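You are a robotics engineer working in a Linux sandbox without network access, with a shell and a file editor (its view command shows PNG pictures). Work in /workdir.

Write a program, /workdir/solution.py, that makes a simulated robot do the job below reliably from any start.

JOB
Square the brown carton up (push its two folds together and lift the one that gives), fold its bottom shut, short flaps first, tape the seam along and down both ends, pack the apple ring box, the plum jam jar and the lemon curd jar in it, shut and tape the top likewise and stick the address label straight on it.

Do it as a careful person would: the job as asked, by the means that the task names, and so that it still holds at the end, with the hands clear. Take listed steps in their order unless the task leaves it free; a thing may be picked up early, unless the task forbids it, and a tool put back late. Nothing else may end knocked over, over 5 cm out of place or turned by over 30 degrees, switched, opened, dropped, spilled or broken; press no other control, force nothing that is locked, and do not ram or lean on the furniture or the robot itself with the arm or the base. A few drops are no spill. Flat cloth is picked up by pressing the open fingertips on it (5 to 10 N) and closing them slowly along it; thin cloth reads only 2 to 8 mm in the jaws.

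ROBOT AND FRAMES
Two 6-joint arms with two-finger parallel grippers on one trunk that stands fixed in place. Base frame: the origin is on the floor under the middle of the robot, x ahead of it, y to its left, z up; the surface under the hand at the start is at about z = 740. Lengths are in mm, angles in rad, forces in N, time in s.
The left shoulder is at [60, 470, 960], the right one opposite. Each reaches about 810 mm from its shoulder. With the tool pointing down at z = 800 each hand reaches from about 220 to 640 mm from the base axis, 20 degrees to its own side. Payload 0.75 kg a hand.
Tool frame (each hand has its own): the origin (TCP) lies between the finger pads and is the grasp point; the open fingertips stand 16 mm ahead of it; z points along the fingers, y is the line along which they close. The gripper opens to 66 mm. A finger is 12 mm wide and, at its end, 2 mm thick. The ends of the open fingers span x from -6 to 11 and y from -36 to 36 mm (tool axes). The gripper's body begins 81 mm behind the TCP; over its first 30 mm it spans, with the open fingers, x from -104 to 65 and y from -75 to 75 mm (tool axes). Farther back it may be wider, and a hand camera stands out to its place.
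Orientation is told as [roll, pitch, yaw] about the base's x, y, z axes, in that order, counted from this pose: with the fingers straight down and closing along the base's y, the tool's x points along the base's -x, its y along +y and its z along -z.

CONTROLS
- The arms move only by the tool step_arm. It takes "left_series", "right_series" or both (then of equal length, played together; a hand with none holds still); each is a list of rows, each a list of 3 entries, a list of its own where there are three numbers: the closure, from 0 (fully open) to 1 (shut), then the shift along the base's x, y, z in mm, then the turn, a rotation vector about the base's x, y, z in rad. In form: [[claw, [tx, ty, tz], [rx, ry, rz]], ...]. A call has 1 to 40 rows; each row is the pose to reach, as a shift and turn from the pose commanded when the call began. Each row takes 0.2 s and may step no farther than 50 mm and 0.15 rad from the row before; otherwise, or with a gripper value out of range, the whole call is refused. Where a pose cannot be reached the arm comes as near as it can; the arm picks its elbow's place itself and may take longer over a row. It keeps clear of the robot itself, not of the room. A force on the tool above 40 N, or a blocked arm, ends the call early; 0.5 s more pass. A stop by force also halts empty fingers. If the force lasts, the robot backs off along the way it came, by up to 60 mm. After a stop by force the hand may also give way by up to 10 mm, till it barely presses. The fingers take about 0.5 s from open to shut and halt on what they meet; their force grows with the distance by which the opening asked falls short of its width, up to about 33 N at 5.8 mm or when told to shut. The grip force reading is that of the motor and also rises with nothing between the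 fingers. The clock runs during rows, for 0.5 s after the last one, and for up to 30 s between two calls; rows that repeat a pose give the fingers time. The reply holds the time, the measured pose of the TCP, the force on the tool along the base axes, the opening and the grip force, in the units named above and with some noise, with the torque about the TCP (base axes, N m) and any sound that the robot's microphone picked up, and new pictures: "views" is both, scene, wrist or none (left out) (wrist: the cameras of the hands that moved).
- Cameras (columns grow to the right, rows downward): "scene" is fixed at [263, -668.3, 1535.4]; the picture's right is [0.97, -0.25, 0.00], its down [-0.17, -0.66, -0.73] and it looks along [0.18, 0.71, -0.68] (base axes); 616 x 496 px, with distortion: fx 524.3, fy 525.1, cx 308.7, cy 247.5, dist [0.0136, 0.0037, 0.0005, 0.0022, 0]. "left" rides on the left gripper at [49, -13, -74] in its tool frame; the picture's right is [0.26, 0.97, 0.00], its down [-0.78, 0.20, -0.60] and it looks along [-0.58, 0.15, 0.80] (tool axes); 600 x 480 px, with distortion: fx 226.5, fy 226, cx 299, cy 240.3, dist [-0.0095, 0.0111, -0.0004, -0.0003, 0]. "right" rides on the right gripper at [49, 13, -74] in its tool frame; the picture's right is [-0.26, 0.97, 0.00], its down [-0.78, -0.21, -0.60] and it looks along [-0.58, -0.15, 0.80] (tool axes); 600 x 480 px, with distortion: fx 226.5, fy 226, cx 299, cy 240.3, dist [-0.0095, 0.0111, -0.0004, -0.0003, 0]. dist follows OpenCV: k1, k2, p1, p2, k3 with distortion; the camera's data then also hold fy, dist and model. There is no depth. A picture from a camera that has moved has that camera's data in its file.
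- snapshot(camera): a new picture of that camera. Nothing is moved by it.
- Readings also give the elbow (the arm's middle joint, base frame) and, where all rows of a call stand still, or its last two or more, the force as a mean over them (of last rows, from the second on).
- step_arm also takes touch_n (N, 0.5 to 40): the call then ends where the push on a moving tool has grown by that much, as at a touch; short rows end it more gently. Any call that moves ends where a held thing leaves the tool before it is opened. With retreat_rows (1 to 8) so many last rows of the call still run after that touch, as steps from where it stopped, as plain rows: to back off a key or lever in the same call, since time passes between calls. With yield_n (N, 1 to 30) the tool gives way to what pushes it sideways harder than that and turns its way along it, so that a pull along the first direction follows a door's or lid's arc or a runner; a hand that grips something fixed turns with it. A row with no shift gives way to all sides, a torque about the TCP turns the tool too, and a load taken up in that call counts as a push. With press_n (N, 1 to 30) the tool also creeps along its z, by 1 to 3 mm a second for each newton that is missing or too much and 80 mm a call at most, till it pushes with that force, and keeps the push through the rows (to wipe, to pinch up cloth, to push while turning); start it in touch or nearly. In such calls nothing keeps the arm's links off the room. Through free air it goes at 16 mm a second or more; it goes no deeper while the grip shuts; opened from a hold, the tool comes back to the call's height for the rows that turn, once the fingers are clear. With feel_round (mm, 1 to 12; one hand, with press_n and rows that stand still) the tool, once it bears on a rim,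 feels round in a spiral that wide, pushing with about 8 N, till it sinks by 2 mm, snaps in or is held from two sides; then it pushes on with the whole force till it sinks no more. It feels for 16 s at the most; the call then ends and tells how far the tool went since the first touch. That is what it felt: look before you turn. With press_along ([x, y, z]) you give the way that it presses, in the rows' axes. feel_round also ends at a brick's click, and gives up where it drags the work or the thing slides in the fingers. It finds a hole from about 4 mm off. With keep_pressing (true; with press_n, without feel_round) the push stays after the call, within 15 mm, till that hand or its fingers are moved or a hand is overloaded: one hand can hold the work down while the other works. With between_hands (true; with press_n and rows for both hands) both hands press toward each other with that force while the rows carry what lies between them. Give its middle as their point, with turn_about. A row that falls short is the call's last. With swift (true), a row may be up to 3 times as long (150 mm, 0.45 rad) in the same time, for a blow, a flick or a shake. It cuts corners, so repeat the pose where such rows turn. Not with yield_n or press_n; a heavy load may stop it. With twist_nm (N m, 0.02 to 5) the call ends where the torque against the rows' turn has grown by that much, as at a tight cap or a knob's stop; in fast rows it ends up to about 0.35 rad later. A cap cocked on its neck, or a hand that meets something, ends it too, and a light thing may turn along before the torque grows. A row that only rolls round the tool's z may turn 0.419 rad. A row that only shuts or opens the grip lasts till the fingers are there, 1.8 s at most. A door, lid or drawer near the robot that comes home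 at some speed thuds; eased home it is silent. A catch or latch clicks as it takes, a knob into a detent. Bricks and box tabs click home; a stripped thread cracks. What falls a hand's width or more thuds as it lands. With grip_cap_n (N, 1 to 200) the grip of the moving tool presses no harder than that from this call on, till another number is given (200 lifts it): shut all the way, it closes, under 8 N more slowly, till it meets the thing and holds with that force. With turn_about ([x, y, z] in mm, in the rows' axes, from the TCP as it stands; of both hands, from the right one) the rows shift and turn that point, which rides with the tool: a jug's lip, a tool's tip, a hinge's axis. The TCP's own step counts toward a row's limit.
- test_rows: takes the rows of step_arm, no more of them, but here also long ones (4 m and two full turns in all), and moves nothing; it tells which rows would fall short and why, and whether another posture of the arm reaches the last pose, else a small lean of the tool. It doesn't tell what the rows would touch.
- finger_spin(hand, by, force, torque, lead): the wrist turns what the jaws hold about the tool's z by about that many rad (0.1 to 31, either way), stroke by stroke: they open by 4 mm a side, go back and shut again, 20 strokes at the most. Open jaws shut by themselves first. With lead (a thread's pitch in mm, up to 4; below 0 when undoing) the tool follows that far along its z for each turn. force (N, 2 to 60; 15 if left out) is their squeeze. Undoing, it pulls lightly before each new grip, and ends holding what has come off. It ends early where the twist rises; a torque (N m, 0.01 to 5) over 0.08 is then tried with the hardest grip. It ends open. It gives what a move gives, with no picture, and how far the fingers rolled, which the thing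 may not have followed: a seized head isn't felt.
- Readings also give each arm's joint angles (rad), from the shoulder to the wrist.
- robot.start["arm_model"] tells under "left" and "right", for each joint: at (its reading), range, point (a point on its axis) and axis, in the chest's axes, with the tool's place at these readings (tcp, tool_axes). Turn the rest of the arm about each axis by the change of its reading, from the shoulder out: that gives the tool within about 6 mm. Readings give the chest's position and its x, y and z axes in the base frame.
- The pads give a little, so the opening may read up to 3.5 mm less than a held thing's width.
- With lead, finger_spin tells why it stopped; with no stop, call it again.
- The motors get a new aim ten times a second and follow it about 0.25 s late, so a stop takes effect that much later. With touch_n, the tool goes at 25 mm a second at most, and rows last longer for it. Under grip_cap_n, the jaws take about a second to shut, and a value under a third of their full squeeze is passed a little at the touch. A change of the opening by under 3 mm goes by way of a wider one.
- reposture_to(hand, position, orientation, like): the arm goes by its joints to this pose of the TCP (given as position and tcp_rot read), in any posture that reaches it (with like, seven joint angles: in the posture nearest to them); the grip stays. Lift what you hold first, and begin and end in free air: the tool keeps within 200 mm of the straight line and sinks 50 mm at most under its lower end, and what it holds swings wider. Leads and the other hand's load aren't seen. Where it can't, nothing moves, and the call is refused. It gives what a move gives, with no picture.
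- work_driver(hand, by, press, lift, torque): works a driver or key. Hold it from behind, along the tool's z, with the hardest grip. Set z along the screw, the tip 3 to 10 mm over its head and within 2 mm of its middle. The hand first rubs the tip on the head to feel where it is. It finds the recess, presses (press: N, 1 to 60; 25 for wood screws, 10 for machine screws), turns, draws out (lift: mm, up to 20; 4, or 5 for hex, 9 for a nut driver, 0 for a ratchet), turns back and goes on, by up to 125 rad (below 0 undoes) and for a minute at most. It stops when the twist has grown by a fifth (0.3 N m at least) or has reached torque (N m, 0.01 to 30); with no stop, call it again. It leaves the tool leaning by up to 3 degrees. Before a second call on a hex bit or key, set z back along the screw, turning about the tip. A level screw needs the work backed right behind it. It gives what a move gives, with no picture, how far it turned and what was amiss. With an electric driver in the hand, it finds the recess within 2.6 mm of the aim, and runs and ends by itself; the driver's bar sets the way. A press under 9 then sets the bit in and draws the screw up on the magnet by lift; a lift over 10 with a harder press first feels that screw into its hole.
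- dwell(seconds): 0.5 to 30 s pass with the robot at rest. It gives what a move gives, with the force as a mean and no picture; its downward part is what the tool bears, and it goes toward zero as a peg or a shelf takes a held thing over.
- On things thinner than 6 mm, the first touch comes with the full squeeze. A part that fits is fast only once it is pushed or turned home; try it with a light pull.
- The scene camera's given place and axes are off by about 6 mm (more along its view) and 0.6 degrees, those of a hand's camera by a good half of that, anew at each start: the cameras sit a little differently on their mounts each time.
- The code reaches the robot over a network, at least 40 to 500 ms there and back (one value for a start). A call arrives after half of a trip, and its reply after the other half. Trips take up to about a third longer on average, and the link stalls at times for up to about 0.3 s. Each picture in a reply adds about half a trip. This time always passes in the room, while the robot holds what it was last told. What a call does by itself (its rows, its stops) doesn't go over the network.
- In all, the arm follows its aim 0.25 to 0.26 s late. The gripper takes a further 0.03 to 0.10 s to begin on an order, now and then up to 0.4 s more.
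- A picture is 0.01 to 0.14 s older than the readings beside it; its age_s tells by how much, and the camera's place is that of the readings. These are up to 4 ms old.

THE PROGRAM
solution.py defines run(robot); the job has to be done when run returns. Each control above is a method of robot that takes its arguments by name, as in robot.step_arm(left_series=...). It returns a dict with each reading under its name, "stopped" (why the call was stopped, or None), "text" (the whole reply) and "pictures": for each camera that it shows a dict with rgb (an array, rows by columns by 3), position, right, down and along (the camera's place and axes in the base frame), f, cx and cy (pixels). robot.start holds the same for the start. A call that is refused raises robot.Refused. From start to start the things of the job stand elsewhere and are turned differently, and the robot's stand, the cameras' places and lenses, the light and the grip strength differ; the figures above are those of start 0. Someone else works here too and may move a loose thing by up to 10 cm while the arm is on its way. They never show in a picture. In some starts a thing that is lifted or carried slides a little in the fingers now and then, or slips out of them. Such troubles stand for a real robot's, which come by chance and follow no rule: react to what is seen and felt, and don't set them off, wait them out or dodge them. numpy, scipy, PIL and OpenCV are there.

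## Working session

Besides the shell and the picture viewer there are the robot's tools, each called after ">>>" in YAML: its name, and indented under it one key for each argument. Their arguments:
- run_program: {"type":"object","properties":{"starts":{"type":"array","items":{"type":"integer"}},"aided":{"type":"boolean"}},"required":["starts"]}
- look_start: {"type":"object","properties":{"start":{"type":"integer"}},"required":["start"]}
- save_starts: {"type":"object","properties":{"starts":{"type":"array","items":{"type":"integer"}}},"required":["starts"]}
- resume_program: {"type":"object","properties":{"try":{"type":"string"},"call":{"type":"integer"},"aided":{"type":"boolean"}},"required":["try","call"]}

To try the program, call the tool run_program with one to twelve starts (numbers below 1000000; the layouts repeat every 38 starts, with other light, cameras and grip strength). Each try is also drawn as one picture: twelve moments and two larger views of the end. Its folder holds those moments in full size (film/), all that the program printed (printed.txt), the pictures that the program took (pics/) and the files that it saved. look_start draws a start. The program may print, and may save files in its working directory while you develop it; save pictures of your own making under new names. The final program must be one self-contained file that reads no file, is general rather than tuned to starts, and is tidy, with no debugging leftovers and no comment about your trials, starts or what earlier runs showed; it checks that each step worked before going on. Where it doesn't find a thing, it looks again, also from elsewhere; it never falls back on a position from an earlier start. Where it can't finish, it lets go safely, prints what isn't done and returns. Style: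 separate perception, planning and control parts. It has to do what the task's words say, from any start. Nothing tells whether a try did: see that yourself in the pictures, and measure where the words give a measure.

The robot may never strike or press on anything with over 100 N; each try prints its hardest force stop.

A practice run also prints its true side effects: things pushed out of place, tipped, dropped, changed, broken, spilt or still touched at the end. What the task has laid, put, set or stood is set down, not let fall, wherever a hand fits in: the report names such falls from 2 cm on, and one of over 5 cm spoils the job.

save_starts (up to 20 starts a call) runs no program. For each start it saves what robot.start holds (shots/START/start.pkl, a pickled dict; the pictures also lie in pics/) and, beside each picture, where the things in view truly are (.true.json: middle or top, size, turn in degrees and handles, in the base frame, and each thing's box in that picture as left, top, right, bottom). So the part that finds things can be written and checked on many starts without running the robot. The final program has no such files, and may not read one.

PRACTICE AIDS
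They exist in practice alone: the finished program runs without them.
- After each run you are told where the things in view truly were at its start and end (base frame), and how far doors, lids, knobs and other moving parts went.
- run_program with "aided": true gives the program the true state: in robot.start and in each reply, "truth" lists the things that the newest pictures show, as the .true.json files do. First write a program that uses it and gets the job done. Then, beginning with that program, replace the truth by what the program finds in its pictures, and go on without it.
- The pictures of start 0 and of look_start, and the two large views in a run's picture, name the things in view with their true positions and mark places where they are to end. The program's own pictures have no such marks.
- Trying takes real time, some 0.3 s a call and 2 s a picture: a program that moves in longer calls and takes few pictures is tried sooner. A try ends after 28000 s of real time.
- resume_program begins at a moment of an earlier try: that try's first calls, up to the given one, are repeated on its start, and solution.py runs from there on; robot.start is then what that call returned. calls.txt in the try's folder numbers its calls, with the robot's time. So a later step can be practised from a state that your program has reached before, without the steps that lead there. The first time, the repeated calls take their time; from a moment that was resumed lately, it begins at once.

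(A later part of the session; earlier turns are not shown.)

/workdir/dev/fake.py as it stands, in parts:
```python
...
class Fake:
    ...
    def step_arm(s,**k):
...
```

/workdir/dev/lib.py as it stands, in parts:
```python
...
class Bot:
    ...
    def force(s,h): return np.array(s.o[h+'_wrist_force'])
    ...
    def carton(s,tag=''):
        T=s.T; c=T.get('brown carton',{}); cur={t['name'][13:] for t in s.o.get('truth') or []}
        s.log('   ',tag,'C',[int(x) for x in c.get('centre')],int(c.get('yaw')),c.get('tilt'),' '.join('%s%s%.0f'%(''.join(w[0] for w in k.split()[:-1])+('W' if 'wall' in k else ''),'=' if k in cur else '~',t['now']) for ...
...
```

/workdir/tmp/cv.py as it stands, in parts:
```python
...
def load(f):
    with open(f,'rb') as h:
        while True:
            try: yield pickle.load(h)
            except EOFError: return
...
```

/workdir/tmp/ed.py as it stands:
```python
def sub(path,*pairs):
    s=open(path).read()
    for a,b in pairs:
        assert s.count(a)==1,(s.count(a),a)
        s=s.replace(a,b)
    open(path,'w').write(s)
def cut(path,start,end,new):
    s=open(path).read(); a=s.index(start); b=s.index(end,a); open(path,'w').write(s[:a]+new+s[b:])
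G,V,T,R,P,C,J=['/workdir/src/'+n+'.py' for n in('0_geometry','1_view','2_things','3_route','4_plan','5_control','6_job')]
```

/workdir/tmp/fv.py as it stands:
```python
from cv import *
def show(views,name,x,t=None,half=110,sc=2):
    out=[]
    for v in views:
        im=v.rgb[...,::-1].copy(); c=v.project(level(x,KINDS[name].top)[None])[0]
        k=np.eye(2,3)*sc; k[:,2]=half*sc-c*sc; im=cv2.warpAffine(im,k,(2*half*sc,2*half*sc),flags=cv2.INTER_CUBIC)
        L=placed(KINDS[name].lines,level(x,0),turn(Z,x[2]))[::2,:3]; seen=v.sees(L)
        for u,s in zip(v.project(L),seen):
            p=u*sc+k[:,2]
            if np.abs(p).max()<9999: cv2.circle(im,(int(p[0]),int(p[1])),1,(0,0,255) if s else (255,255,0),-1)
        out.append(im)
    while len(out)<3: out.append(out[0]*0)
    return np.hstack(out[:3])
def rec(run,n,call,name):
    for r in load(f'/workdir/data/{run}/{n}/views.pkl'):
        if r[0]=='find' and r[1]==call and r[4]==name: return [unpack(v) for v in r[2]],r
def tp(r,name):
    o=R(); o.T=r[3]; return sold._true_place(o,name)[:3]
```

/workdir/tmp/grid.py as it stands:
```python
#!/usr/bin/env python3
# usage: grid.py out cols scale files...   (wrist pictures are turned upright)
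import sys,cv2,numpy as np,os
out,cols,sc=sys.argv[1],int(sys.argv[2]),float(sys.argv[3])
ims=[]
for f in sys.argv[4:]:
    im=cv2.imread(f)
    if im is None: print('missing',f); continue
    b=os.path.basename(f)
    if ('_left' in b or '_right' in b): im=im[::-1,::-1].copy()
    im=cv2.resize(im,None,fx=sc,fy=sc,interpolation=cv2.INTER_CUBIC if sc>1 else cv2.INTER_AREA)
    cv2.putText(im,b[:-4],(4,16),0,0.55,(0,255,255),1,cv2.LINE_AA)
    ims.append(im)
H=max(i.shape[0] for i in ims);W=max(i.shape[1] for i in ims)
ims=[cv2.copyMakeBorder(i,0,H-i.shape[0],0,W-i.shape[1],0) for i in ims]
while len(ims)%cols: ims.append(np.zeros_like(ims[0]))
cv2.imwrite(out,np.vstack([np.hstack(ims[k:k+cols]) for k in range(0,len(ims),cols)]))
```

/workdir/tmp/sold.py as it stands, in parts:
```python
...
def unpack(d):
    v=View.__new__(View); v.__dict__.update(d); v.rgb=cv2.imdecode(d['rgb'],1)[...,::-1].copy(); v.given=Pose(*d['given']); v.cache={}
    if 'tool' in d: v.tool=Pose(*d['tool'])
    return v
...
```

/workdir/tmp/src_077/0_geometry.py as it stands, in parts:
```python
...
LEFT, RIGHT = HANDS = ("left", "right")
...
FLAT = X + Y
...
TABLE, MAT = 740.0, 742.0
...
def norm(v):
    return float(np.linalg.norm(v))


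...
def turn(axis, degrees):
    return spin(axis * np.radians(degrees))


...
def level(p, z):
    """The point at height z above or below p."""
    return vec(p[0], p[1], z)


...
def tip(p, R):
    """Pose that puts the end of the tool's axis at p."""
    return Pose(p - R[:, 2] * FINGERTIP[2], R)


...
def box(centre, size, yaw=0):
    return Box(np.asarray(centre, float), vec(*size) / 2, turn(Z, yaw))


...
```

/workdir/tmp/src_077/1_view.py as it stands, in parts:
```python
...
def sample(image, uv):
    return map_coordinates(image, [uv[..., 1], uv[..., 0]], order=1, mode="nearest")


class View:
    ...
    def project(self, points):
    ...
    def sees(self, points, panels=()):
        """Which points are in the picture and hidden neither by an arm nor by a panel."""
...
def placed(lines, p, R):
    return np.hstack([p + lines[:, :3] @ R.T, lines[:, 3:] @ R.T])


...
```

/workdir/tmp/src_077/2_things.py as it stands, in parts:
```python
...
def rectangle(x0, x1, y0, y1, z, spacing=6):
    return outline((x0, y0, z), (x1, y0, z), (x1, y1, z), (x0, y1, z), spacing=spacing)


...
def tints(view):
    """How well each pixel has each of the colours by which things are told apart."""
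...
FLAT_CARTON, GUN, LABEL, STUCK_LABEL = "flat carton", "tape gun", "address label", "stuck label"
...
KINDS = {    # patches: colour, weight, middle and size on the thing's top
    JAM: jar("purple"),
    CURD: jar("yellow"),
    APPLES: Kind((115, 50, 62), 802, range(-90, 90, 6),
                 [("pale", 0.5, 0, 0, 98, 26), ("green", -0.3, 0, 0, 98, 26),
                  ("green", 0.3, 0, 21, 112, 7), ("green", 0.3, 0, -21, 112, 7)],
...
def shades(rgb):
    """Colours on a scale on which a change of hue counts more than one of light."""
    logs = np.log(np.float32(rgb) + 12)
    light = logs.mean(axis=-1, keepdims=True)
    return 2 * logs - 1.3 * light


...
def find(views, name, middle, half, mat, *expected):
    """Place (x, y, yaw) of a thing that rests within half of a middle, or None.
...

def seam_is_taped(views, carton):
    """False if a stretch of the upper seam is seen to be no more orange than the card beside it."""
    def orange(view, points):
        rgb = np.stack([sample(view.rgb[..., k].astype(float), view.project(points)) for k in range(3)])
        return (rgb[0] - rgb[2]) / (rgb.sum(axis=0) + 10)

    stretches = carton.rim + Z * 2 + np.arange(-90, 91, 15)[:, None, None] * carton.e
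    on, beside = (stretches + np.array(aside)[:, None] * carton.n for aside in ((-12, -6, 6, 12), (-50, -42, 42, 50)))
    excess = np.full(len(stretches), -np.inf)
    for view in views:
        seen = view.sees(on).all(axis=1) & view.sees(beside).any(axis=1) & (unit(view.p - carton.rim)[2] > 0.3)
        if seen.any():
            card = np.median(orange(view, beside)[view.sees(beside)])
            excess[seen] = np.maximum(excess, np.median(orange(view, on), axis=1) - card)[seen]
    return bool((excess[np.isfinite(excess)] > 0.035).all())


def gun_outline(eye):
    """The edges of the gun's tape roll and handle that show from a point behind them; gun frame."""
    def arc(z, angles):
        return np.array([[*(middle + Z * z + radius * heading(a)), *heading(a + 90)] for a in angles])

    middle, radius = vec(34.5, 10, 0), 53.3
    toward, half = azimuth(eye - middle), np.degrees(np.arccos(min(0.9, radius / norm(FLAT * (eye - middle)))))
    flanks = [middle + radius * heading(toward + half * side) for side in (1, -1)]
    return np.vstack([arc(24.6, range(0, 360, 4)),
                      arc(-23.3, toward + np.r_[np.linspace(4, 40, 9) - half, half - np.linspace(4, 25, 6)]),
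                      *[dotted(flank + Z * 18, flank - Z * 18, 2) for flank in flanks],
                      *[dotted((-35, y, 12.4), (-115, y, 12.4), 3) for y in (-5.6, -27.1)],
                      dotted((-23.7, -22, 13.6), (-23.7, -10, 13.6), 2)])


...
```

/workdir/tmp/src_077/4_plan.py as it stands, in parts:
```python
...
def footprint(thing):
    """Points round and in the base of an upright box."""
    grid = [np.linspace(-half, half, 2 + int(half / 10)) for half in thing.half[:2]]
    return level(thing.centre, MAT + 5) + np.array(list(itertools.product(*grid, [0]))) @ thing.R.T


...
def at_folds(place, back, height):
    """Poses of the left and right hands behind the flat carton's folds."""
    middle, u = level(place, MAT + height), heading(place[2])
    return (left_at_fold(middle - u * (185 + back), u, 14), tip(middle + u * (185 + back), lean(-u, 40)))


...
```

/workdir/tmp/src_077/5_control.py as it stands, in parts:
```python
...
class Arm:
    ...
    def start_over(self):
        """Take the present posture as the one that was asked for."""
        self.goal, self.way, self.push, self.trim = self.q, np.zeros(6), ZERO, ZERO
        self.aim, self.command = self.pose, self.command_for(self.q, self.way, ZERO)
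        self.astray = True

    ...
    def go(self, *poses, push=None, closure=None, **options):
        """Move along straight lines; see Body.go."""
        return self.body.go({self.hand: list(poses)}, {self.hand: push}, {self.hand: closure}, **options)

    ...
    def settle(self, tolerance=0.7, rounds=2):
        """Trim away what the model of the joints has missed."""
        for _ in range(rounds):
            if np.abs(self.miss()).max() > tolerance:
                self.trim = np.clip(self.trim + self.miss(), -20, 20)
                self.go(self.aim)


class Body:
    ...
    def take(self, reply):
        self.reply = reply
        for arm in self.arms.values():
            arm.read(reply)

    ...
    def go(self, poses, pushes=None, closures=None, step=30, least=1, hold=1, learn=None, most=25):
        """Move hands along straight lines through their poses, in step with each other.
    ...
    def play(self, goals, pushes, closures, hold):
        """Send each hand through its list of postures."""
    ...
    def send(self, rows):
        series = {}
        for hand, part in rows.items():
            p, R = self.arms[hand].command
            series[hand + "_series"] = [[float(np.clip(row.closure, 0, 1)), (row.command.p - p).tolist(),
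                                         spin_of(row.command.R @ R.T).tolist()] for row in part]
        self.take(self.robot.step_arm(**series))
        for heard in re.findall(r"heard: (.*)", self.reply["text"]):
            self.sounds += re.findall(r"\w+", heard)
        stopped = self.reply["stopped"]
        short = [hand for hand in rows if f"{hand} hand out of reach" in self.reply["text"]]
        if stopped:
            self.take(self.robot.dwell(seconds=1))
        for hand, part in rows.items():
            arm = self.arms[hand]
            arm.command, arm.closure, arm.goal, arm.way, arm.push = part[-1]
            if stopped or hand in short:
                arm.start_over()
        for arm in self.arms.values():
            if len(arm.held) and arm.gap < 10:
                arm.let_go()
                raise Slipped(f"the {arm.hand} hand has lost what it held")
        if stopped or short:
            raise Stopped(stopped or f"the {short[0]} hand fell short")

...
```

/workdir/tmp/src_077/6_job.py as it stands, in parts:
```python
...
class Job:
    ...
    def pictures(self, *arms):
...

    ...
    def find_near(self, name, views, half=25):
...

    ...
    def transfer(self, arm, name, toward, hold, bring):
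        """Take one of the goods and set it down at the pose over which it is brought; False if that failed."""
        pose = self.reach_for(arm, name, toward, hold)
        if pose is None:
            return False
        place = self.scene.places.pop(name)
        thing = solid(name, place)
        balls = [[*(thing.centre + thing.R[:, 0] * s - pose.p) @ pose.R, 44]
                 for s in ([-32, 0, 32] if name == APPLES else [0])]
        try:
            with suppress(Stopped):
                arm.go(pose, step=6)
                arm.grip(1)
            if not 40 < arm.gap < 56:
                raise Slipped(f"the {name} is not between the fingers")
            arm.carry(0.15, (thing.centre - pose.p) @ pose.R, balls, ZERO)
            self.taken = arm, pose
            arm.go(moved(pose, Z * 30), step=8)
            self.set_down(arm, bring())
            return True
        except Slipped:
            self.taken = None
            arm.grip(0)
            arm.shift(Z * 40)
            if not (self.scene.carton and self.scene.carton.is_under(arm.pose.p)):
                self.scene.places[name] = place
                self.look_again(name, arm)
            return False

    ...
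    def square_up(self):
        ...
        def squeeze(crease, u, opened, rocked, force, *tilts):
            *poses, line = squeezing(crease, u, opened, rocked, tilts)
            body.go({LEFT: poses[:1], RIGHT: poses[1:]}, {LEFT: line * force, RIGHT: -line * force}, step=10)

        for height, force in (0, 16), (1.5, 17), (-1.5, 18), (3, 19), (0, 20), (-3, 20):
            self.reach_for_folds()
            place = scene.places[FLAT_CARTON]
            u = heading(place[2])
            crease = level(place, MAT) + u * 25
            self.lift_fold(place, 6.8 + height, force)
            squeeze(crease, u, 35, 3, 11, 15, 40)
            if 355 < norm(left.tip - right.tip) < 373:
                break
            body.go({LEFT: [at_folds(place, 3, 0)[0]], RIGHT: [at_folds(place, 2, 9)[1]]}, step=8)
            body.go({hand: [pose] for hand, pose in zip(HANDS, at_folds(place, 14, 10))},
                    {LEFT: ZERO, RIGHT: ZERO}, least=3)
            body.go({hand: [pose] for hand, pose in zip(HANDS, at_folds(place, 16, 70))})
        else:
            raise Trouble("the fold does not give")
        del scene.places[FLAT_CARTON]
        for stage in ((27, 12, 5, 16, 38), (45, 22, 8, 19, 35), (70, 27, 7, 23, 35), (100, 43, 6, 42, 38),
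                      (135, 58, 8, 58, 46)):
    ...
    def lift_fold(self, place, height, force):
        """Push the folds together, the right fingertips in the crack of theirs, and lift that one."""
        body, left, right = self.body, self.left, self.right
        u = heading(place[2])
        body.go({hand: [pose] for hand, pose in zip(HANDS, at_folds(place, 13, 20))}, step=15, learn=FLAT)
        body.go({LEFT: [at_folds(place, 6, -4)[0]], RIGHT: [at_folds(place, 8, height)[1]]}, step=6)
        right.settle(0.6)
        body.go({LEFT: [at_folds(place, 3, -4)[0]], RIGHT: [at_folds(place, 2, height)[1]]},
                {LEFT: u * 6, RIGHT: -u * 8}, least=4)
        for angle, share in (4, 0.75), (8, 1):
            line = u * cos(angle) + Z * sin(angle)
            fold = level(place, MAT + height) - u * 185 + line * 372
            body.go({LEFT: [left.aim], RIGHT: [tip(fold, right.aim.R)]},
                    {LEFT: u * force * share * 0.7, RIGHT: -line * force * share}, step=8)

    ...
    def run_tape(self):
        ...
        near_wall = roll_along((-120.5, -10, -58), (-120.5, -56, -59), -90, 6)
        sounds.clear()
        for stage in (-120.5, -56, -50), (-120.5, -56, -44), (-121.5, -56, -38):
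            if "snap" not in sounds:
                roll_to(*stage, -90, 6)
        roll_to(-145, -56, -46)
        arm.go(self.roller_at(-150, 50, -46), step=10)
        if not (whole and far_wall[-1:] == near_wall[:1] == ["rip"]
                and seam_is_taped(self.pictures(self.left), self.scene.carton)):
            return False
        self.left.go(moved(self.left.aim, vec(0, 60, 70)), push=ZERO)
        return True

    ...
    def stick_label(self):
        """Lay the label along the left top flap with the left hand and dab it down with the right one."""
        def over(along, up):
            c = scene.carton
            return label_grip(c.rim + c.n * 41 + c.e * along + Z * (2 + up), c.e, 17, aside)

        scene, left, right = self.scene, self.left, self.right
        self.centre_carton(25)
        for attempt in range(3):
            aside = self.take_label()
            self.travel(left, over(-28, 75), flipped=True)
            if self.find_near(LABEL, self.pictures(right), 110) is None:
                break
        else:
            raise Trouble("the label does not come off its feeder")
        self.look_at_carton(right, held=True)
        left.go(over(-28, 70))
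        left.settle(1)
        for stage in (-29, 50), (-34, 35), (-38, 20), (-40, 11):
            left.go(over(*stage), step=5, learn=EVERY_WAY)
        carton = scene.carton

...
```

```bash
cd /workdir/tmp; cat > e80.py <<'EOF'
from ed import *
sub(C,('''        self.take(self.robot.step_arm(**series))
''','''        idle = {arm: arm.read_pose for arm in self.arms.values() if arm.hand not in rows}
        self.take(self.robot.step_arm(**series))
'''),
('''            if stopped or hand in short:
                arm.start_over()
''','''            if stopped or hand in short:
                arm.start_over()
        for arm in idle if stopped else ():    # a stop lets the other hand go slack too
            arm.command = idle[arm]
            if arm.push.any():
                self.play({arm.hand: [arm.goal]}, {}, {}, 2)
'''))
cut(T,'def seam_is_taped','def gun_outline','''def seam_is_taped(views, carton):
    """False if several stretches of the upper seam are seen to look just like the card beside them."""
    def colours(view, points):
        return np.median(shades(np.stack([sample(view.rgb[..., k].astype(float), view.project(points))
                                          for k in range(3)], axis=-1)), axis=1)

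    stretches = carton.rim + Z * 2 + np.arange(-90, 91, 15)[:, None, None] * carton.e
    on, beside = (stretches + np.array(aside)[:, None] * carton.n for aside in ((-12, -6, 6, 12), (-46, -38, 38, 46)))
    contrast = np.full(len(stretches), np.nan)
    for view in views:
        seen = view.sees(on).all(axis=1) & view.sees(beside).all(axis=1)
        contrast[seen] = np.fmax(contrast, np.linalg.norm(colours(view, on) - colours(view, beside), axis=1))[seen]
    return np.sum(contrast < 0.11) < 4


def label_lies_at(views, place):
    """Whether all views that show a place on the feeder show it pale."""
    points = footprint(box(level(place, 0), (80, 50, 0), place[2])) * FLAT + Z * KINDS[LABEL].top
    shares = [sample(tints(view)["pale"], view.project(points[view.sees(points)])).mean()
              for view in views if view.sees(points).mean() > 0.3]
    return min(shares, default=0) > 0.4


''')
sub(J,('seam_is_taped(self.pictures(self.left), self.scene.carton)','seam_is_taped(self.pictures(), self.scene.carton)'),
('''            if self.find_near(LABEL, self.pictures(right), 110) is None:
                break
''','''            views = self.pictures(right)
            place = self.find_near(LABEL, views, 110)
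            if place is None or not label_lies_at(views, place):
                break
'''),
('''            self.lift_fold(place, 6.8 + height, force)
            squeeze(crease, u, 35, 3, 11, 15, 40)
            if 355 < norm(left.tip - right.tip) < 373:
                break
''','''            with suppress(Stopped):
                self.lift_fold(place, 6.8 + height, force)
                squeeze(crease, u, 35, 3, 11, 15, 40)
                if 355 < norm(left.tip - right.tip) < 373:
                    break
'''),
('''        right.settle(0.6)
        body.go({LEFT: [at_folds(place, 3, -4)[0]]''','''        for attempt in range(2):
            right.settle(0.6, 1)
            if right.force[2] > 8:    # the mat is higher than it reads
                height, right.trim = right.tip[2] - MAT + 1.5, right.trim * FLAT
                right.go(at_folds(place, 8, height)[1], least=2)
        body.go({LEFT: [at_folds(place, 3, -4)[0]]'''))
EOF
python3 e80.py; cd ..; for s in 96 102 76 80; do echo == $s; awk '/> lift_fold/{on=1} on&&n++<8' data/077/$s/log.txt | sed 's/^  */ /' | cut -c1-130; done; grep -n "def sample" -A8 src/1_view.py
```

```text
== 96
 > lift_fold #101 t=301 [401 -164 -98] 6.8 16
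 #102 lift_fold:2016 l[431 35 763] m[-2 3 -2] F[-0 1 1] g40 r[371 -359 762] m[2 -1 -0] F[-2 0 2] g40
 #103 lift_fold:2017 l[430 31 741] m[-1 -1 -4] F[-7 8 7] g40 r[375 -357 750] m[-1 2 -1] F[-6 -3 11] g41
 #104 settle:1448 l[430 31 740] m[-1 -1 -4] F[-7 7 8] g40 r[376 -357 750] m[-2 2 -1] F[-2 -6 14] g41
 #105 settle:1448 l[430 31 740] m[-1 -1 -4] F[-6 8 7] g40 r[376 -358 750] m[-2 2 -1] F[-2 -10 18] g41
 txt #106 stops so far: 1, the hardest at 40 N | stopped in row 5 (right hand): the force on the tool passed its limit at 40 N (th
 txt #107 stops so far: 1, the hardest at 40 N
 #107 lift_fold:2019 l[428 26 741] m[0 0 0] F[-0 1 1] g40 r[377 -351 750] m[0 0 0] F[1 1 2] g40
== 102
 > lift_fold #163 t=383 [381 -202 -101] 6.8 16
 #164 lift_fold:2016 l[420 -0 760] m[1 -2 1] F[-2 2 1] g40 r[342 -395 763] m[1 -1 -1] F[-3 0 2] g40
 #165 lift_fold:2017 l[422 -9 743] m[-4 -0 -7] F[-10 13 9] g41 r[345 -393 749] m[-1 2 -1] F[-4 -2 6] g40
 #166 settle:1448 l[423 -9 743] m[-4 -0 -7] F[-8 12 10] g41 r[345 -393 749] m[-1 2 -1] F[-1 -6 10] g40
 #167 settle:1448 l[423 -9 743] m[-4 0 -7] F[-7 12 8] g41 r[345 -393 749] m[-1 2 -1] F[-2 -8 15] g40
 txt #168 stops so far: 1, the hardest at 40 N | stopped in row 5 (right hand): the force on the tool passed its limit at 40 N (th
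 txt #169 stops so far: 1, the hardest at 40 N
 #169 lift_fold:2019 l[422 -16 744] m[0 0 0] F[3 -3 1] g40 r[344 -390 750] m[0 0 0] F[-0 0 -0] g39
== 76
 > lift_fold #85 t=227 [419 -127 -89] 6.8 16
 #86 lift_fold:2016 l[416 77 764] m[-1 -1 -4] F[-3 3 1] g40 r[423 -326 762] m[-0 1 -0] F[-4 -1 2] g40
 #87 lift_fold:2017 l[417 68 741] m[-1 1 -5] F[-4 4 3] g40 r[423 -320 749] m[0 0 -0] F[-4 -1 4] g40
 #88 lift_fold:2019 l[416 67 742] m[-1 -0 -5] F[-5 14 4] g40 r[425 -315 749] m[-2 1 -0] F[-2 -10 4] g40
 #89 lift_fold:2024 l[417 67 742] m[-1 -1 -5] F[-2 14 5] g40 r[423 -312 774] m[1 -1 0] F[5 -13 -3] g40
 #90 lift_fold:2024 l[417 67 741] m[-2 -1 -5] F[-2 17 7] g40 r[420 -304 802] m[3 -7 -1] F[4 -12 0] g40
 < lift_fold  [417 -122 774 -89 0] lw=21
 #91 squeeze:1978 l[413 68 749] m[2 -0 1] F[7 6 -5] g40 r[422 -288 830] m[1 -3 -1] F[-1 -10 2] g40
== 80
 > lift_fold #56 t=183 [370 -241 -92] 6.8 16
 #57 lift_fold:2016 l[377 -38 760] m[0 0 1] F[-4 5 1] g40 r[361 -437 762] m[2 -2 -0] F[-2 0 1] g40
 #58 lift_fold:2017 l[379 -46 743] m[-3 1 -6] F[-6 10 9] g39 r[363 -434 749] m[-0 -0 0] F[-3 -0 3] g40
 #59 lift_fold:2019 l[383 -49 742] m[-6 1 -5] F[-3 14 7] g40 r[364 -429 748] m[-0 1 1] F[3 -12 -2] g40
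 #60 lift_fold:2024 l[383 -49 742] m[-6 1 -5] F[-3 19 9] g40 r[361 -425 775] m[2 -2 -0] F[-1 -14 -2] g40
 #61 lift_fold:2024 l[383 -49 742] m[-7 1 -5] F[-1 18 8] g40 r[363 -418 803] m[1 -7 -2] F[3 -14 -0] g40
 < lift_fold  [370 -234 776 88 0] lw=22
 #62 squeeze:1978 l[377 -46 742] m[-1 -0 8] F[8 -0 -5] g40 r[363 -402 830] m[1 -4 -2] F[4 -10 2] g40
7:def sample(image, uv):
8-    return map_coordinates(image, [uv[..., 1], uv[..., 0]], order=1, mode="nearest")
9-
10-
11-class View:
12-    """A picture, the camera that took it and the balls that cover the arms."""
13-
14-    def __init__(self, name, picture, blockers, arm=None):
15-        self.name, self.rgb, self.blockers = name, np.asarray(picture["rgb"]), blockers
```

```bash
cd /workdir/tmp; cat > e81.py <<'EOF'
from ed import *
sub(J,('''        for attempt in range(2):
            right.settle(0.6, 1)
            if right.force[2] > 8:    # the mat is higher than it reads
''','''        for attempt in range(3):
            if right.force[2] < 8:
                right.settle(0.6, 1)
            if right.force[2] >= 8:    # the fingertips are on the mat
'''))
EOF
python3 e81.py; cd ..; dev/build.sh dev x3; cat dev/build.sh; cat tmp/cv.py | head -30; cd tmp; cat > t1.py <<'EOF'
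from fv import *
import glob
for n in (82,109,76,80):
  for r in load(f'/workdir/data/077/{n}/views.pkl'):
    if r[0]=='find' and r[4]==LABEL:
        views=[unpack(v) for v in r[2]]; x=find(views,LABEL,*r[5],**r[6])
        t=r[3].get('address label')
        if x is not None:
            pts=footprint(box(level(x, 0), (80, 50, 0), x[2])) * FLAT + Z * 815
            print(n,r[1],x.round(),t and np.round(t['centre']),label_lies_at(views,x),[round(float(sample(tints(v)["pale"], v.project(pts[v.sees(pts)])).mean()),2) for v in views if v.sees(pts).mean()>.3])
EOF
python3 t1.py | awk 'NR%3==0 || /False/' | head -40
```

```text
#!/bin/bash
# build.sh            -> final solution.py
# build.sh dev [exp]  -> with harness (and an experiment that overrides run)
cd /workdir; cat src/[0-9]*.py > tmp/sol.py
if [ "$1" = dev ]; then cat tmp/sol.py dev/hook.py ${2:+dev/$2.py} > solution.py; cat tmp/sol.py dev/hook.py > tmp/sold.py; else cp tmp/sol.py solution.py; fi
python3 -m py_compile solution.py
import sys,pickle,time; sys.path.insert(0,'/workdir/tmp')
from sold import *
import sold
def load(f):
    with open(f,'rb') as h:
        while True:
            try: yield pickle.load(h)
            except EOFError: return
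class R: pass
def truth(T):
    r=R(); r.T=T; return sold._true_carton(r)
def true_flaps(T,rolls,c):
    end='bottom' if rolls==1 else 'top'; out=[None]*4
    for k,t in T.items():
        if end+' flap' in k:
            d=vec(*t['centre'])-c.middle; a,b=d@c.e,d@c.n
            i=(0 if a<0 else 1) if k.split()[0] in('left','right') else (2 if b>0 else 3)
            out[i]=t['now']
    return out
82 90 [468. 145.  -2.] [472. 145. 815.] True [0.86, 0.9, 1.0]
82 396 [468. 145.  -2.] [472. 145. 815.] True [0.86, 0.9, 1.0]
82 481 [468. 145.  -2.] [472. 145. 815.] True [0.86, 0.89, 0.99]
82 705 [488. 162.   2.] [452. -25. 895.] False [0.07, 0.0]
109 74 [582. 138.  12.] [586. 140. 815.] True [0.84, 0.99, 1.0]
109 421 [582. 138.  12.] [586. 140. 815.] True [0.84, 0.99, 1.0]
109 491 [582. 138.  12.] [586. 140. 815.] True [0.84, 0.98, 1.0]
109 717 [598. 158.  15.] [462. -25. 894.] False [0.0, 0.28]
76 80 [571. 246. -34.] [569. 247. 815.] True [0.9, 1.0]
76 407 [571. 246. -34.] [569. 247. 815.] True [0.9, 0.96]
76 674 [571. 247. -35.] [569. 247. 815.] True [0.86, 0.9]
80 51 [587. 178. -22.] [587. 181. 815.] True [0.86, 1.0, 1.0]
80 379 [587. 178. -22.] [587. 181. 815.] True [0.85, 1.0, 1.0]
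80 650 [586. 178. -23.] [587. 181. 815.] True [0.98, 0.86]
```

```bash
cd /workdir/tmp; cat > e82.py <<'EOF'
from ed import *
sub(T,('''    points = footprint(box(level(place, 0), (80, 50, 0), place[2])) * FLAT + Z * KINDS[LABEL].top
''','''    points = placed(rectangle(-40, 40, -22, 22, KINDS[LABEL].top), level(place, 0), turn(Z, place[2]))[:, :3]
'''))
EOF
python3 e82.py; cd ..; dev/build.sh dev x3; ls runs/077_start94 runs/077_start94/film; ls runs/077_start94/pics | tail -12; W=190 tmp/L 077_start94 '== 9' | head -60
```

```text
runs/077_start94:
calls.txt
film
film.png
log.txt
pics
printed.txt
solution.py
state.pkl
views.pkl

runs/077_start94/film:
00_0s.png
01_135s.png
02_285s.png
03_592s.png
04_760s.png
05_899s.png
06_960s.png
07_999s.png
08_1052s.png
09_1109s.png
10_1156s.png
11_1209s.png
632_scene.json
632_scene.png
633_left.json
633_left.png
634_right.json
634_right.png
641_scene.json
641_scene.png
642_left.json
642_left.png
643_right.json
643_right.png
== 9 fold the top shut #576 t=1144 real=2104
> fold_shut #576 t=1144
 > centre_carton #576 t=1144 22
 carton #579 24 [388 -133 -7 -3] moved [-6 16 -6] err [ 2.7  2.2 -0.4] share 0.61 n 330 (3, S, O) bb=90 fb=90 lb=90 rb=90 ft=6
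 carton #584 24 [388 -132 -7 -3] moved [0 1 -1] err [ 2.9  3.2 -1. ] share 0.55 n 157 (3, S, O) bb=90 fb=90 lb=90 rb=90 ft=6
 #585 centre_car:2112 l[403 -34 821] m[-1 1 -4] F[-4 2 1] g66 r[377 -232 819] m[-1 0 -2] F[-3 -2 2] g66
 #586 centre_car:2113 l[402 -48 822] m[-3 -3 -5] F[-6 18 6] g66 r[379 -218 819] m[-1 5 -2] F[-7 -15 8] g66
 #587 centre_car:2116 l[424 -27 822] m[-3 -3 -5] F[-3 12 2] g66 r[382 -193 819] m[-2 4 -2] F[-0 -10 0] g66
 #588 centre_car:2116 l[446 -7 822] m[-3 -3 -5] F[-2 11 4] g66 r[385 -167 818] m[-1 4 -1] F[-6 -15 11] g66
 #589 centre_car:2116 l[467 14 822] m[-3 -4 -5] F[-2 11 4] g66 r[388 -138 816] m[-1 3 1] F[-10 -17 11] g66
 #590 centre_car:2116 l[473 20 822] m[-2 -3 -5] F[-1 11 6] g66 r[388 -129 816] m[1 3 1] F[-10 -17 12] g66
 #591 centre_car:2116 l[473 20 821] m[-2 -4 -4] F[8 5 6] g66 r[388 -128 815] m[1 2 2] F[-10 -15 12] g66
 #592 centre_car:2118 l[472 21 814] m[-1 -5 3] F[2 1 1] g66 r[384 -126 810] m[5 0 7] F[0 -1 1] g66
 #593 leave_wall:2096 l[479 41 812] m[6 -1 5] F[-1 0 -1] g66 r[370 -150 810] m[5 -1 7] F[4 2 -2] g66
 #594 leave_wall:2096 l[492 85 878] m[7 -1 9] F[9 -3 -1] g66 r[338 -184 880] m[6 -1 7] F[3 1 -3] g66
 carton #597 24 [435 -58 -30 -2] moved [5 -3 0] err [ 2.8  1.6 -0.1] share 0.66 n 242 (3, S, O) bb=90 fb=90 lb=90 rb=90 ft=6
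 < centre_carton  [432 -60 792 -30 90] bb=90 fb=90 lb=90 rb=90 ft=6
 > fold_near_flap #597 t=1173
 carton #604 24 [434 -57 -30 -3] moved [-1 1 -0] err [ 1.8  2.6 -0.4] share 0.68 n 358 (3, S, O) bb=90 fb=90 lb=90 rb=90 ft=6
 #605 fold_near_:2150 l[319 -14 893] m[0 0 -2] F[-2 3 1] g0 r[501 -122 891] m[-1 -0 -1] F[-0 -0 2] g66
 #606 fold_near_:2153 l[327 -18 891] m[1 -0 0] F[-1 3 0] g0 r[489 -116 887] m[1 1 3] F[5 4 -0] g66
 #607 fold_near_:2153 l[332 -27 891] m[8 2 -1] F[-12 10 6] g0 r[488 -119 887] m[-8 9 3] F[13 2 -3] g66
 #608 fold_near_:2153 l[333 -45 891] m[20 13 -5] F[-18 18 13] g0 r[493 -131 886] m[-23 26 1] F[20 -4 -4] g66
 txt #609 stops so far: 1 | stopped in row 5 (right hand): the arm was blocked (hand on something outside); the commanded pose is now the measured one
 txt #610 stops so far: 1
 #610 fold_near_:2153 l[332 -52 886] m[0 0 0] F[-0 -1 -1] g0 r[497 -135 888] m[0 0 0] F[1 1 0] g66
FAIL stopped in row 5 (right hand): the arm was blocked (hand on something outside); the commanded pose is now the measured one fold_shut:2131/fold_near_flap:2153/go:2612/go:1509/play:1539/s
```

```bash
cd /workdir; python3 grid.py tmp/g.png 3 1 runs/077_start94/pics/632_scene.png runs/077_start94/pics/633_left.png runs/077_start94/pics/634_right.png runs/077_start94/pics/641_scene.png runs/077_start94/pics/642_left.png runs/077_start94/pics/643_right.png 2>/dev/null || python3 tmp/grid.py tmp/g.png 3 1 runs/077_start94/pics/632_scene.png runs/077_start94/pics/633_left.png runs/077_start94/pics/634_right.png runs/077_start94/pics/641_scene.png runs/077_start94/pics/642_left.png runs/077_start94/pics/643_right.png; for s in 76 80 82 109; do echo == $s; awk '/== 9/{a=1} a&&/> fold_near/{on=1} on&&n++<9' data/077/$s/log.txt | sed 's/^  */ /' | cut -c1-130 | tail -7; done
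```

```text
== 76
 #519 fold_near_:2150 l[319 -15 892] m[0 0 -1] F[-1 3 0] g0 r[502 -122 893] m[-0 1 -3] F[1 1 3] g66
 #520 fold_near_:2153 l[328 -19 891] m[0 -0 -0] F[-2 3 0] g0 r[492 -115 887] m[-0 -1 3] F[7 5 -1] g66
 #521 fold_near_:2153 l[341 -26 890] m[-1 -0 0] F[-5 5 3] g0 r[481 -110 886] m[1 0 4] F[9 4 -2] g66
 #522 fold_near_:2153 l[353 -33 884] m[-1 -0 1] F[-6 6 4] g0 r[475 -110 887] m[-3 6 0] F[9 1 -3] g66
 #523 fold_near_:2153 l[363 -39 876] m[0 -1 1] F[-7 6 5] g0 r[470 -107 889] m[-5 6 -5] F[0 -9 -1] g66
 #524 fold_near_:2153 l[371 -44 865] m[-0 -0 2] F[-5 6 4] g0 r[468 -102 887] m[-4 2 -4] F[-0 -8 3] g66
 #525 fold_near_:2153 l[376 -48 855] m[1 1 -0] F[-5 5 6] g0 r[466 -99 885] m[-1 -2 -1] F[8 1 -0] g66
== 80
 #493 fold_near_:2150 l[319 -12 892] m[-0 0 -1] F[-2 3 1] g0 r[500 -120 894] m[0 0 -4] F[1 1 2] g66
 #494 fold_near_:2153 l[327 -15 891] m[1 -1 0] F[-1 4 1] g0 r[489 -114 886] m[0 0 4] F[6 4 -1] g66
 #495 fold_near_:2153 l[339 -23 890] m[0 -1 0] F[-4 5 3] g0 r[480 -108 888] m[-0 -0 2] F[8 3 -3] g66
 #496 fold_near_:2153 l[354 -31 884] m[-2 -0 2] F[-6 7 3] g0 r[474 -108 887] m[-4 5 -0] F[10 1 -3] g66
 #497 fold_near_:2153 l[363 -36 876] m[0 -1 1] F[-6 6 4] g0 r[469 -105 887] m[-5 6 -3] F[-1 -8 -0] g66
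 #498 fold_near_:2153 l[371 -41 866] m[-1 -0 1] F[-5 6 5] g0 r[466 -102 886] m[-3 3 -3] F[-0 -8 2] g66
 #499 fold_near_:2153 l[376 -44 855] m[0 -0 -0] F[-3 6 5] g0 r[467 -100 886] m[-3 1 -2] F[4 -2 4] g66
== 82
 #536 fold_near_:2150 l[319 -12 892] m[1 -0 -1] F[-2 4 1] g0 r[501 -120 893] m[-0 0 -3] F[1 1 2] g66
 #537 fold_near_:2153 l[329 -15 890] m[-1 -2 1] F[-1 4 2] g0 r[491 -115 886] m[-0 1 4] F[6 5 -1] g66
 #538 fold_near_:2153 l[342 -21 890] m[-3 -2 0] F[-6 6 2] g0 r[482 -109 886] m[-1 1 3] F[9 2 -2] g66
 #539 fold_near_:2153 l[355 -30 885] m[-3 -1 0] F[-5 7 4] g0 r[477 -110 886] m[-6 7 1] F[11 2 -3] g66
 #540 fold_near_:2153 l[361 -40 876] m[2 2 1] F[-6 8 4] g0 r[466 -100 890] m[-2 1 -6] F[-1 -9 -2] g66
 #541 fold_near_:2153 l[368 -43 867] m[4 1 -0] F[-6 7 5] g0 r[464 -98 887] m[-1 -1 -4] F[4 -2 4] g66
 #542 fold_near_:2153 l[373 -46 854] m[3 1 1] F[-5 5 5] g0 r[463 -96 885] m[2 -3 -1] F[6 1 4] g66
== 109
 #547 fold_near_:2150 l[320 -13 892] m[1 1 -1] F[-1 3 2] g0 r[501 -122 892] m[0 1 -2] F[0 -1 1] g66
 #548 fold_near_:2153 l[328 -18 891] m[1 -0 0] F[-1 4 1] g0 r[491 -115 887] m[0 0 4] F[7 5 -1] g66
 #549 fold_near_:2153 l[342 -24 890] m[-1 -1 0] F[-6 5 4] g0 r[480 -109 886] m[1 -1 4] F[10 2 -2] g66
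 #550 fold_near_:2153 l[354 -30 886] m[-1 -2 -0] F[-5 6 3] g0 r[475 -110 886] m[-4 6 1] F[10 0 -4] g66
 #551 fold_near_:2153 l[366 -37 876] m[-2 -2 1] F[-5 6 5] g0 r[469 -104 891] m[-4 4 -7] F[-1 -8 -1] g66
 #552 fold_near_:2153 l[374 -41 865] m[-2 -1 2] F[-5 7 5] g0 r[465 -99 887] m[-2 -0 -4] F[4 -4 5] g66
 #553 fold_near_:2153 l[378 -46 855] m[-1 1 0] F[-3 5 5] g0 r[465 -98 886] m[0 -2 -2] F[7 0 3] g66
```

View /workdir/tmp/g.png

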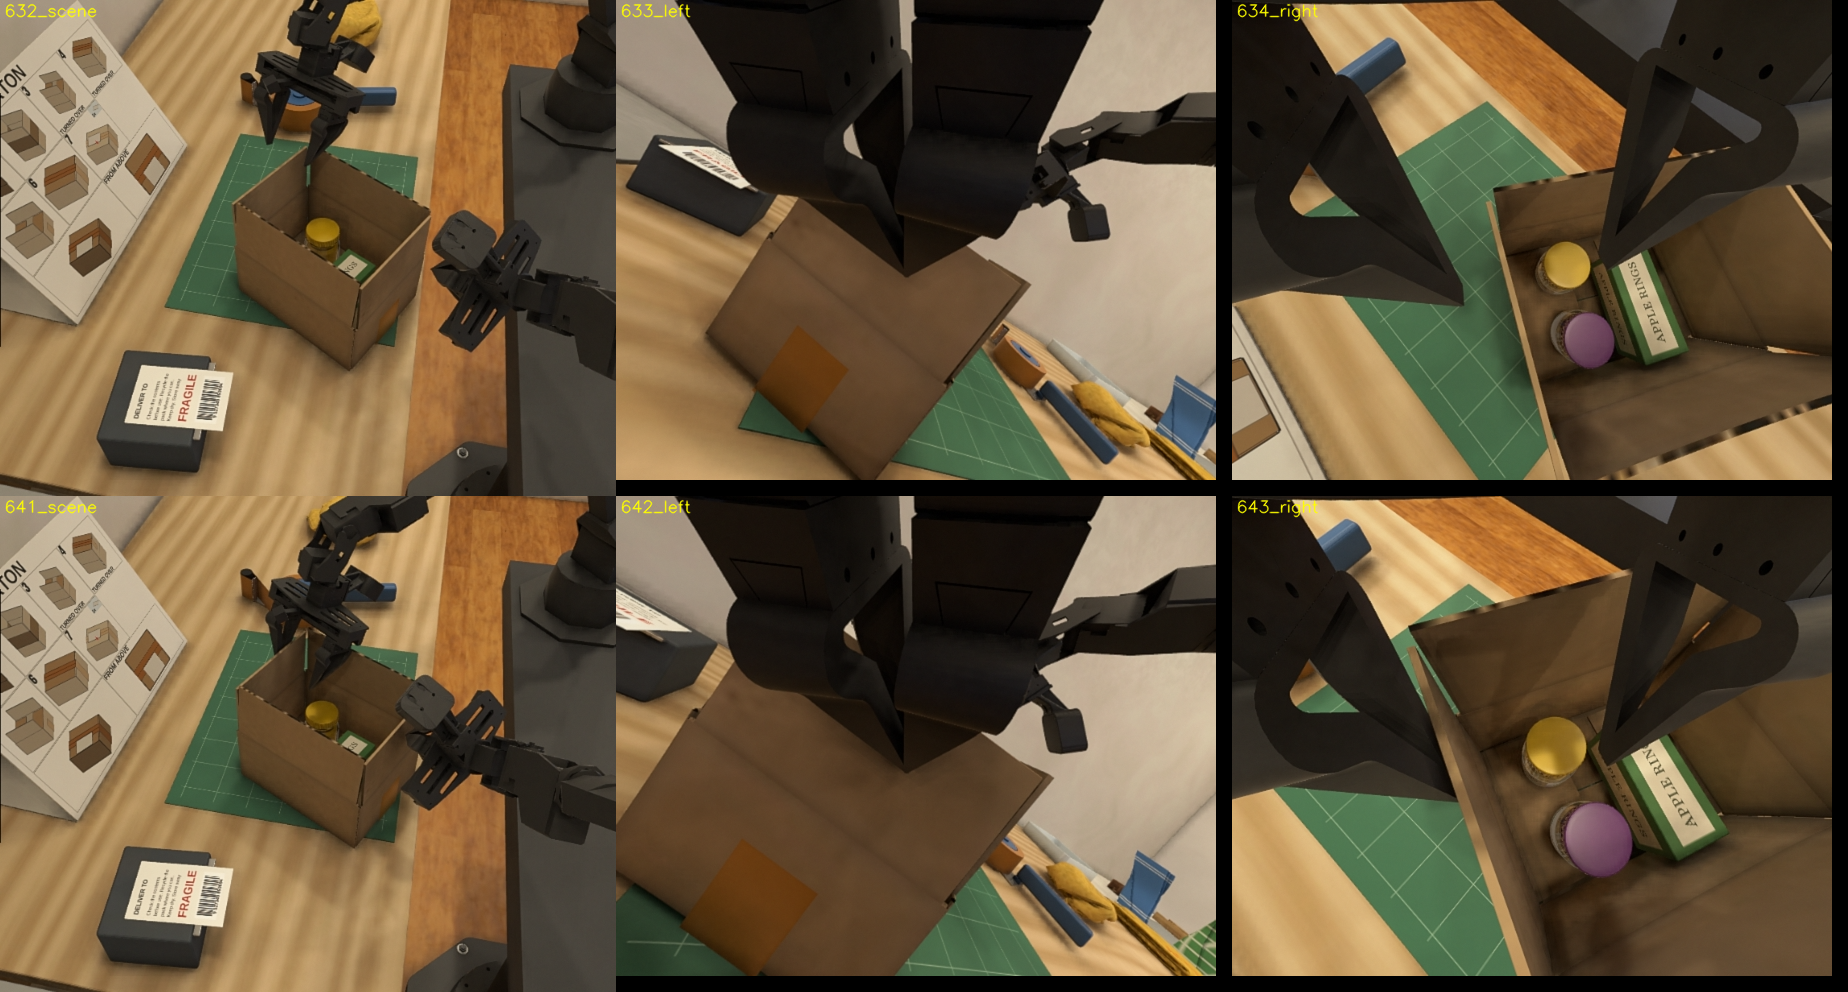

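```bash
cd /workdir; grep -n "ft=\|== " data/077/94/log.txt | sed 's/  */ /g' | awk '{k=""; for(i=1;i<=NF;i++) if($i~/^(ft|bt|lt|rt)=/) k=k" "$i; if(k!=p||$0~/== /) print substr($0,1,60), "|", k; p=k}' | head -40; echo; for f in data/0*/*/log.txt; do echo -n "$f: "; grep -B1 "> fold_near" $f | grep "centre_carton" | sed 's/.*\]//; s/[lrbf]b=90//g; s/lw=[0-9]*//' | tr '\n' '|' | sed 's/  */ /g'; echo; done | grep "|"
```

```text
1:== 0 find the things #0 t=0 real=0 | 
11:== 1 make room for the carton #38 t=83 real=232 | 
68:== 2 square the carton up #88 t=212 real=611 | 
107:== 3 stand the carton bottom up #119 t=298 real=718 | 
125:== 4 fold the bottom shut #144 t=346 real=775 | 
168: < fold_left_flap [371 -128 871 -21 90] fb=90 lb=90 rb=9 |  bt=3 ft=4
178: < fold_right_flap [374 -120 870 -21 90] bb=90 fb=90 lb= |  ft=10
189: < hand_over [372 -123 870 -21 90] bb=90 fb=90 lb=90 rb= |  bt=3 ft=7
191:== 5 tape the bottom #215 t=467 real=970 | 
204: < take_gun True [372 -124 870 -21 90] bb=90 fb=90 lb=90 |  bt=3 ft=7
217: < roll_along ['rip', 'rip'] [368 -124 872 -21 90] bb=90 |  bt=3 ft=6
229: < roll_along ['rip', 'rip', 'rip'] [374 -119 870 -21 90 |  bt=3 ft=9
234: < step_aside [374 -118 870 -21 90] bb=90 fb=90 lb=90 rb |  bt=3 ft=10
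253: < roll_along ['rip', 'snap'] [378 -107 869 -21 89] bb=9 |  bt=3 ft=18
306: < roll_along ['rip', 'rip', 'rip'] [378 -104 868 -22 88 |  bt=3 ft=21
350: < roll_along ['rip'] [382 -108 869 -20 89] bb=90 fb=90  |  bt=3 ft=18 lt=2
357: < run_tape True [376 -124 870 -20 90] bb=90 fb=90 lb=90 |  bt=3 ft=9 lt=2
370: < put_gun_back [376 -124 870 -20 90] bb=90 fb=90 lb=90  |  bt=3 ft=9
371: carton #383 24 [377 -122 -20 -2] moved [-5 -19 1] err [ |  ft=9
373:== 6 lay the carton down #383 t=784 real=1597 | 
376: carton #386 24 [377 -122 -20 -2] moved [-0 -0 -0] err [ |  ft=9
393:== 7 stand the carton upright #408 t=832 real=1664 | 
395: carton #411 24 [391 -128 -2 2] moved [-1 -8 -2] err [ 1 |  ft=9
408:== 8 pack the goods #426 t=868 real=1715 | 
416: < look_round [391 -150 792 0 89] bb=90 fb=90 lb=90 rb=9 |  ft=9
547: < transfer True [386 -136 792 -6 90] bb=90 fb=90 lb=90  |  ft=6
553:== 9 fold the top shut #576 t=1144 real=2104 | 
556: carton #579 24 [388 -133 -7 -3] moved [-6 16 -6] err [  |  ft=6

data/068/40/log.txt:  |
data/068/45/log.txt:  | |
data/068/46/log.txt:  |
data/068/52/log.txt:  |
data/068/57/log.txt:  | |
data/068/62/log.txt:  | |
data/068/66/log.txt:  | |
data/068/69/log.txt:  | |
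data/072/40/log.txt:  |
data/072/46/log.txt:  | |
data/072/51/log.txt:  | |
data/072/52/log.txt:  |
data/072/62/log.txt:  |
data/072/68/log.txt:  |
data/072/70/log.txt:  |
data/072/74/log.txt:  |
data/077/104/log.txt:  |
data/077/109/log.txt:  | |
data/077/111/log.txt:  |
data/077/76/log.txt:  | |
data/077/80/log.txt:  | |
data/077/82/log.txt:  | |
data/077/92/log.txt:  |
data/077/94/log.txt:  | ft=6 |
```

```bash
cd /workdir; sed -n '166,180p;217,262p' data/077/94/log.txt | sed 's/^  */ /; s/[lrbf]b=90 //g' | cut -c1-135; grep -h "ft=\|bt=" data/0*/*/log.txt | grep -o "[fb]t=[0-9-]*" | sort | uniq -c | awk '{printf "%s:%s ",$2,$1}'
```

```text
 #193 fold_left_:2201 l[379 -58 895] m[1 1 5] F[0 -2 10] g66 r[367 -171 1006] m[2 -2 -1] F[0 0 -2] g66
 #194 fold_left_:2205 l[380 -56 895] m[-0 -2 2] F[-1 -1 9] g66 r[367 -171 1007] m[2 -2 -1] F[1 1 -2] g66
 < fold_left_flap  [371 -128 871 -21 90] bt=3 ft=4 lw=88
 > fold_right_flap #194 t=428
 carton #198 24 [373 -128 -21 -2] moved [-2 1 -0] err [ 1.7  0.2 -0. ] share 0.56 n 168 (1, (None, None, 93, 0), (0, 0, 0, 0)) bt=3 ft=
 #199 fold_right:2220 l[380 -55 896] m[-0 -2 2] F[-1 -0 8] g66 r[331 -228 982] m[2 -3 2] F[-3 -2 -1] g40
 #200 fold_right:2220 l[380 -55 896] m[-0 -2 2] F[-2 0 7] g66 r[340 -211 983] m[-0 -0 1] F[-2 -2 -2] g40
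 #201 fold_right:2220 l[381 -55 895] m[-1 -3 2] F[-2 3 8] g66 r[348 -199 977] m[-1 4 1] F[-3 -5 -1] g40
 #202 fold_right:2220 l[390 -48 894] m[-10 -10 3] F[-2 3 7] g66 r[354 -182 972] m[-2 1 -4] F[-5 -6 4] g40
 #203 fold_right:2220 l[390 -48 894] m[-10 -10 3] F[-1 2 10] g66 r[359 -169 960] m[-2 -2 -5] F[-1 -4 8] g40
 #204 fold_right:2222 l[389 -49 895] m[-9 -9 3] F[1 -1 7] g66 r[359 -164 941] m[-0 0 -2] F[1 -1 14] g40
 #205 fold_right:2222 l[388 -50 895] m[-8 -8 2] F[1 1 5] g66 r[361 -160 925] m[-1 -1 -1] F[-0 -2 14] g40
 < fold_right_flap  [374 -120 870 -21 90] ft=10 lw=88
 > hand_over #205 t=448
 carton #208 24 [377 -115 -22 -2] moved [4 13 -1] err [ 3.   4.9 -1. ] share 0.49 n 120 (1, (90, 90, 90, 90), (0, 0, 0, 0)) ft=10 lw=88
 < roll_along ['rip', 'rip'] [368 -124 872 -21 90] bt=3 ft=6 lw=88
 #242 roll_to:2345 l[345 -107 926] m[2 2 -4] F[-1 -0 21] g66 r[517 -157 1101] m[6 -3 -3] F[-6 -2 -6] g21
 #243 roll_to:2345 l[345 -107 926] m[2 2 -4] F[-1 0 22] g66 r[518 -160 1107] m[1 3 5] F[2 2 -7] g21
 in hand #244 (array([1.1, 0. , 0.9]), array([ 1.3, -0.2, -0.2])) centre [-2 1 3] roller w 2.6
 #245 roll_to:2345 l[345 -107 926] m[2 2 -4] F[-1 0 21] g66 r[496 -148 1112] m[-1 1 2] F[7 3 -2] g21
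 #246 roll_to:2345 l[345 -107 926] m[2 2 -3] F[-0 -0 20] g66 r[498 -149 1103] m[0 -1 -5] F[5 2 7] g21
 > roll_along #246 t=529   0 10
 ~247 [79 1 11] F [4 3 6] ax -0 0 rips 4
 ~248 [74 0 11] F [6 4 6] ax -0 0 rips 5
 ~249 [69 -0 11] F [4 4 8] ax -0 0 rips 5
 ~250 [61 -0 11] F [3 3 6] ax -0 0 rips 5
 ~251 [53 0 11] F [3 3 7] ax -0 0 rips 6
 < roll_along ['rip', 'rip', 'rip'] [374 -119 870 -21 90] bt=3 ft=9 lw=88
 > step_aside #251 t=536
 #252 step_aside:2363 l[345 -107 952] m[2 3 0] F[1 -1 -2] g66 r[448 -129 1103] m[-0 -0 -4] F[3 1 6] g21
 #253 step_aside:2365 l[388 -58 958] m[0 -0 -3] F[-0 1 2] g0 r[448 -129 1103] m[0 -0 -4] F[3 1 5] g21
 #254 step_aside:2366 l[389 -60 926] m[-1 2 -5] F[0 -0 19] g0 r[446 -127 1103] m[3 -3 -4] F[2 1 4] g21
 < step_aside  [374 -118 870 -21 90] bt=3 ft=10 lw=88
 > roll_along #254 t=542   0 10
 ~255 [37 2 10] F [2 3 5] ax -0 0 rips 7
 ~256 [31 -0 10] F [2 3 5] ax 0 0 rips 7
 ~257 [24 -0 10] F [2 4 5] ax -0 0 rips 7
 ~258 [14 -1 10] F [1 5 5] ax -0 1 rips 7
 ~259 [3 -0 10] F [3 5 4] ax 0 0 rips 7
 ~260 [-1 -1 10] F [2 5 6] ax -0 0 rips 7
 ~261 [-12 -1 9] F [2 3 5] ax -0 1 rips 7
 ~262 [-25 0 9] F [3 5 5] ax 0 0 rips 7
 ~263 [-34 0 10] F [2 4 6] ax 0 0 rips 7
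 ~264 [-44 -1 10] F [2 5 5] ax 0 0 rips 7
 ~265 [-50 -1 10] F [2 4 5] ax 0 0 rips 7
 ~266 [-63 -1 10] F [2 4 5] ax 0 0 rips 7
 txt #267 heard: snap
 ~267 [-73 1 9] F [1 4 4] ax 0 1 rips 7
 ~268 [-81 0 10] F [2 4 5] ax 0 0 rips 7
 ~269 [-90 0 9] F [2 4 6] ax 0 0 rips 7
 ~270 [-101 0 9] F [2 5 4] ax 0 0 rips 7
 < roll_along ['rip', 'snap'] [378 -107 869 -21 89] bt=3 ft=18 lw=88
 #271 roll_to:2345 l[389 -59 924] m[-0 1 -3] F[0 -1 19] g0 r[243 -47 1095] m[6 2 5] F[-0 -1 -4] g21
 #272 roll_to:2345 l[389 -59 924] m[-0 1 -3] F[0 -0 19] g0 r[192 -23 1082] m[-11 2 -1] F[1 -4 -5] g21
 #273 roll_to:2345 l[389 -59 924] m[-0 1 -3] F[-1 0 18] g0 r[148 -9 1030] m[-4 4 1] F[1 -3 -4] g21
 in hand #274 (array([0.4, 0.7, 0.3]), array([-1.7,  1.4,  0.8])) centre [-2 2 3] roller w 4.7
 #275 roll_to:2345 l[389 -59 924] m[-1 1 -3] F[1 -0 19] g0 r[167 -14 1033] m[-1 1 5] F[-6 8 -5] g23
 > roll_along #275 t=578   -90 6
 ~276 [-110 -0 -15] F [-7 0 -2] ax -2 -1 rips 7
 ~277 [-110 1 -24] F [-7 -1 -2] ax -2 -1 rips 8
 ~278 [-110 -0 -33] F [-7 1 -2] ax -2 -1 rips 9
bt=10:2 bt=14:1 bt=2:170 bt=3:166 bt=4:50 bt=5:34 bt=6:5 bt=7:6 bt=8:4 bt=88:1 bt=89:1 bt=9:3 bt=90:206 ft=-19:1 ft=-2:68 ft=-3:45 ft=-4:14 ft=-5:10 ft=-6:7 ft=10:4 ft=11:11 ft=14:1 ft=18:10 ft=2:39 ft=21:4 ft=26:1 ft=27:1 ft=28:3 ft=29:3 ft=3:33 ft=30:2 ft=31:1 ft=4:45 ft=5:24 ft=6:15 ft=7:11 ft=8:2 ft=86:2 ft=87:2 ft=88:1 ft=9:38 ft=90:223 
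```

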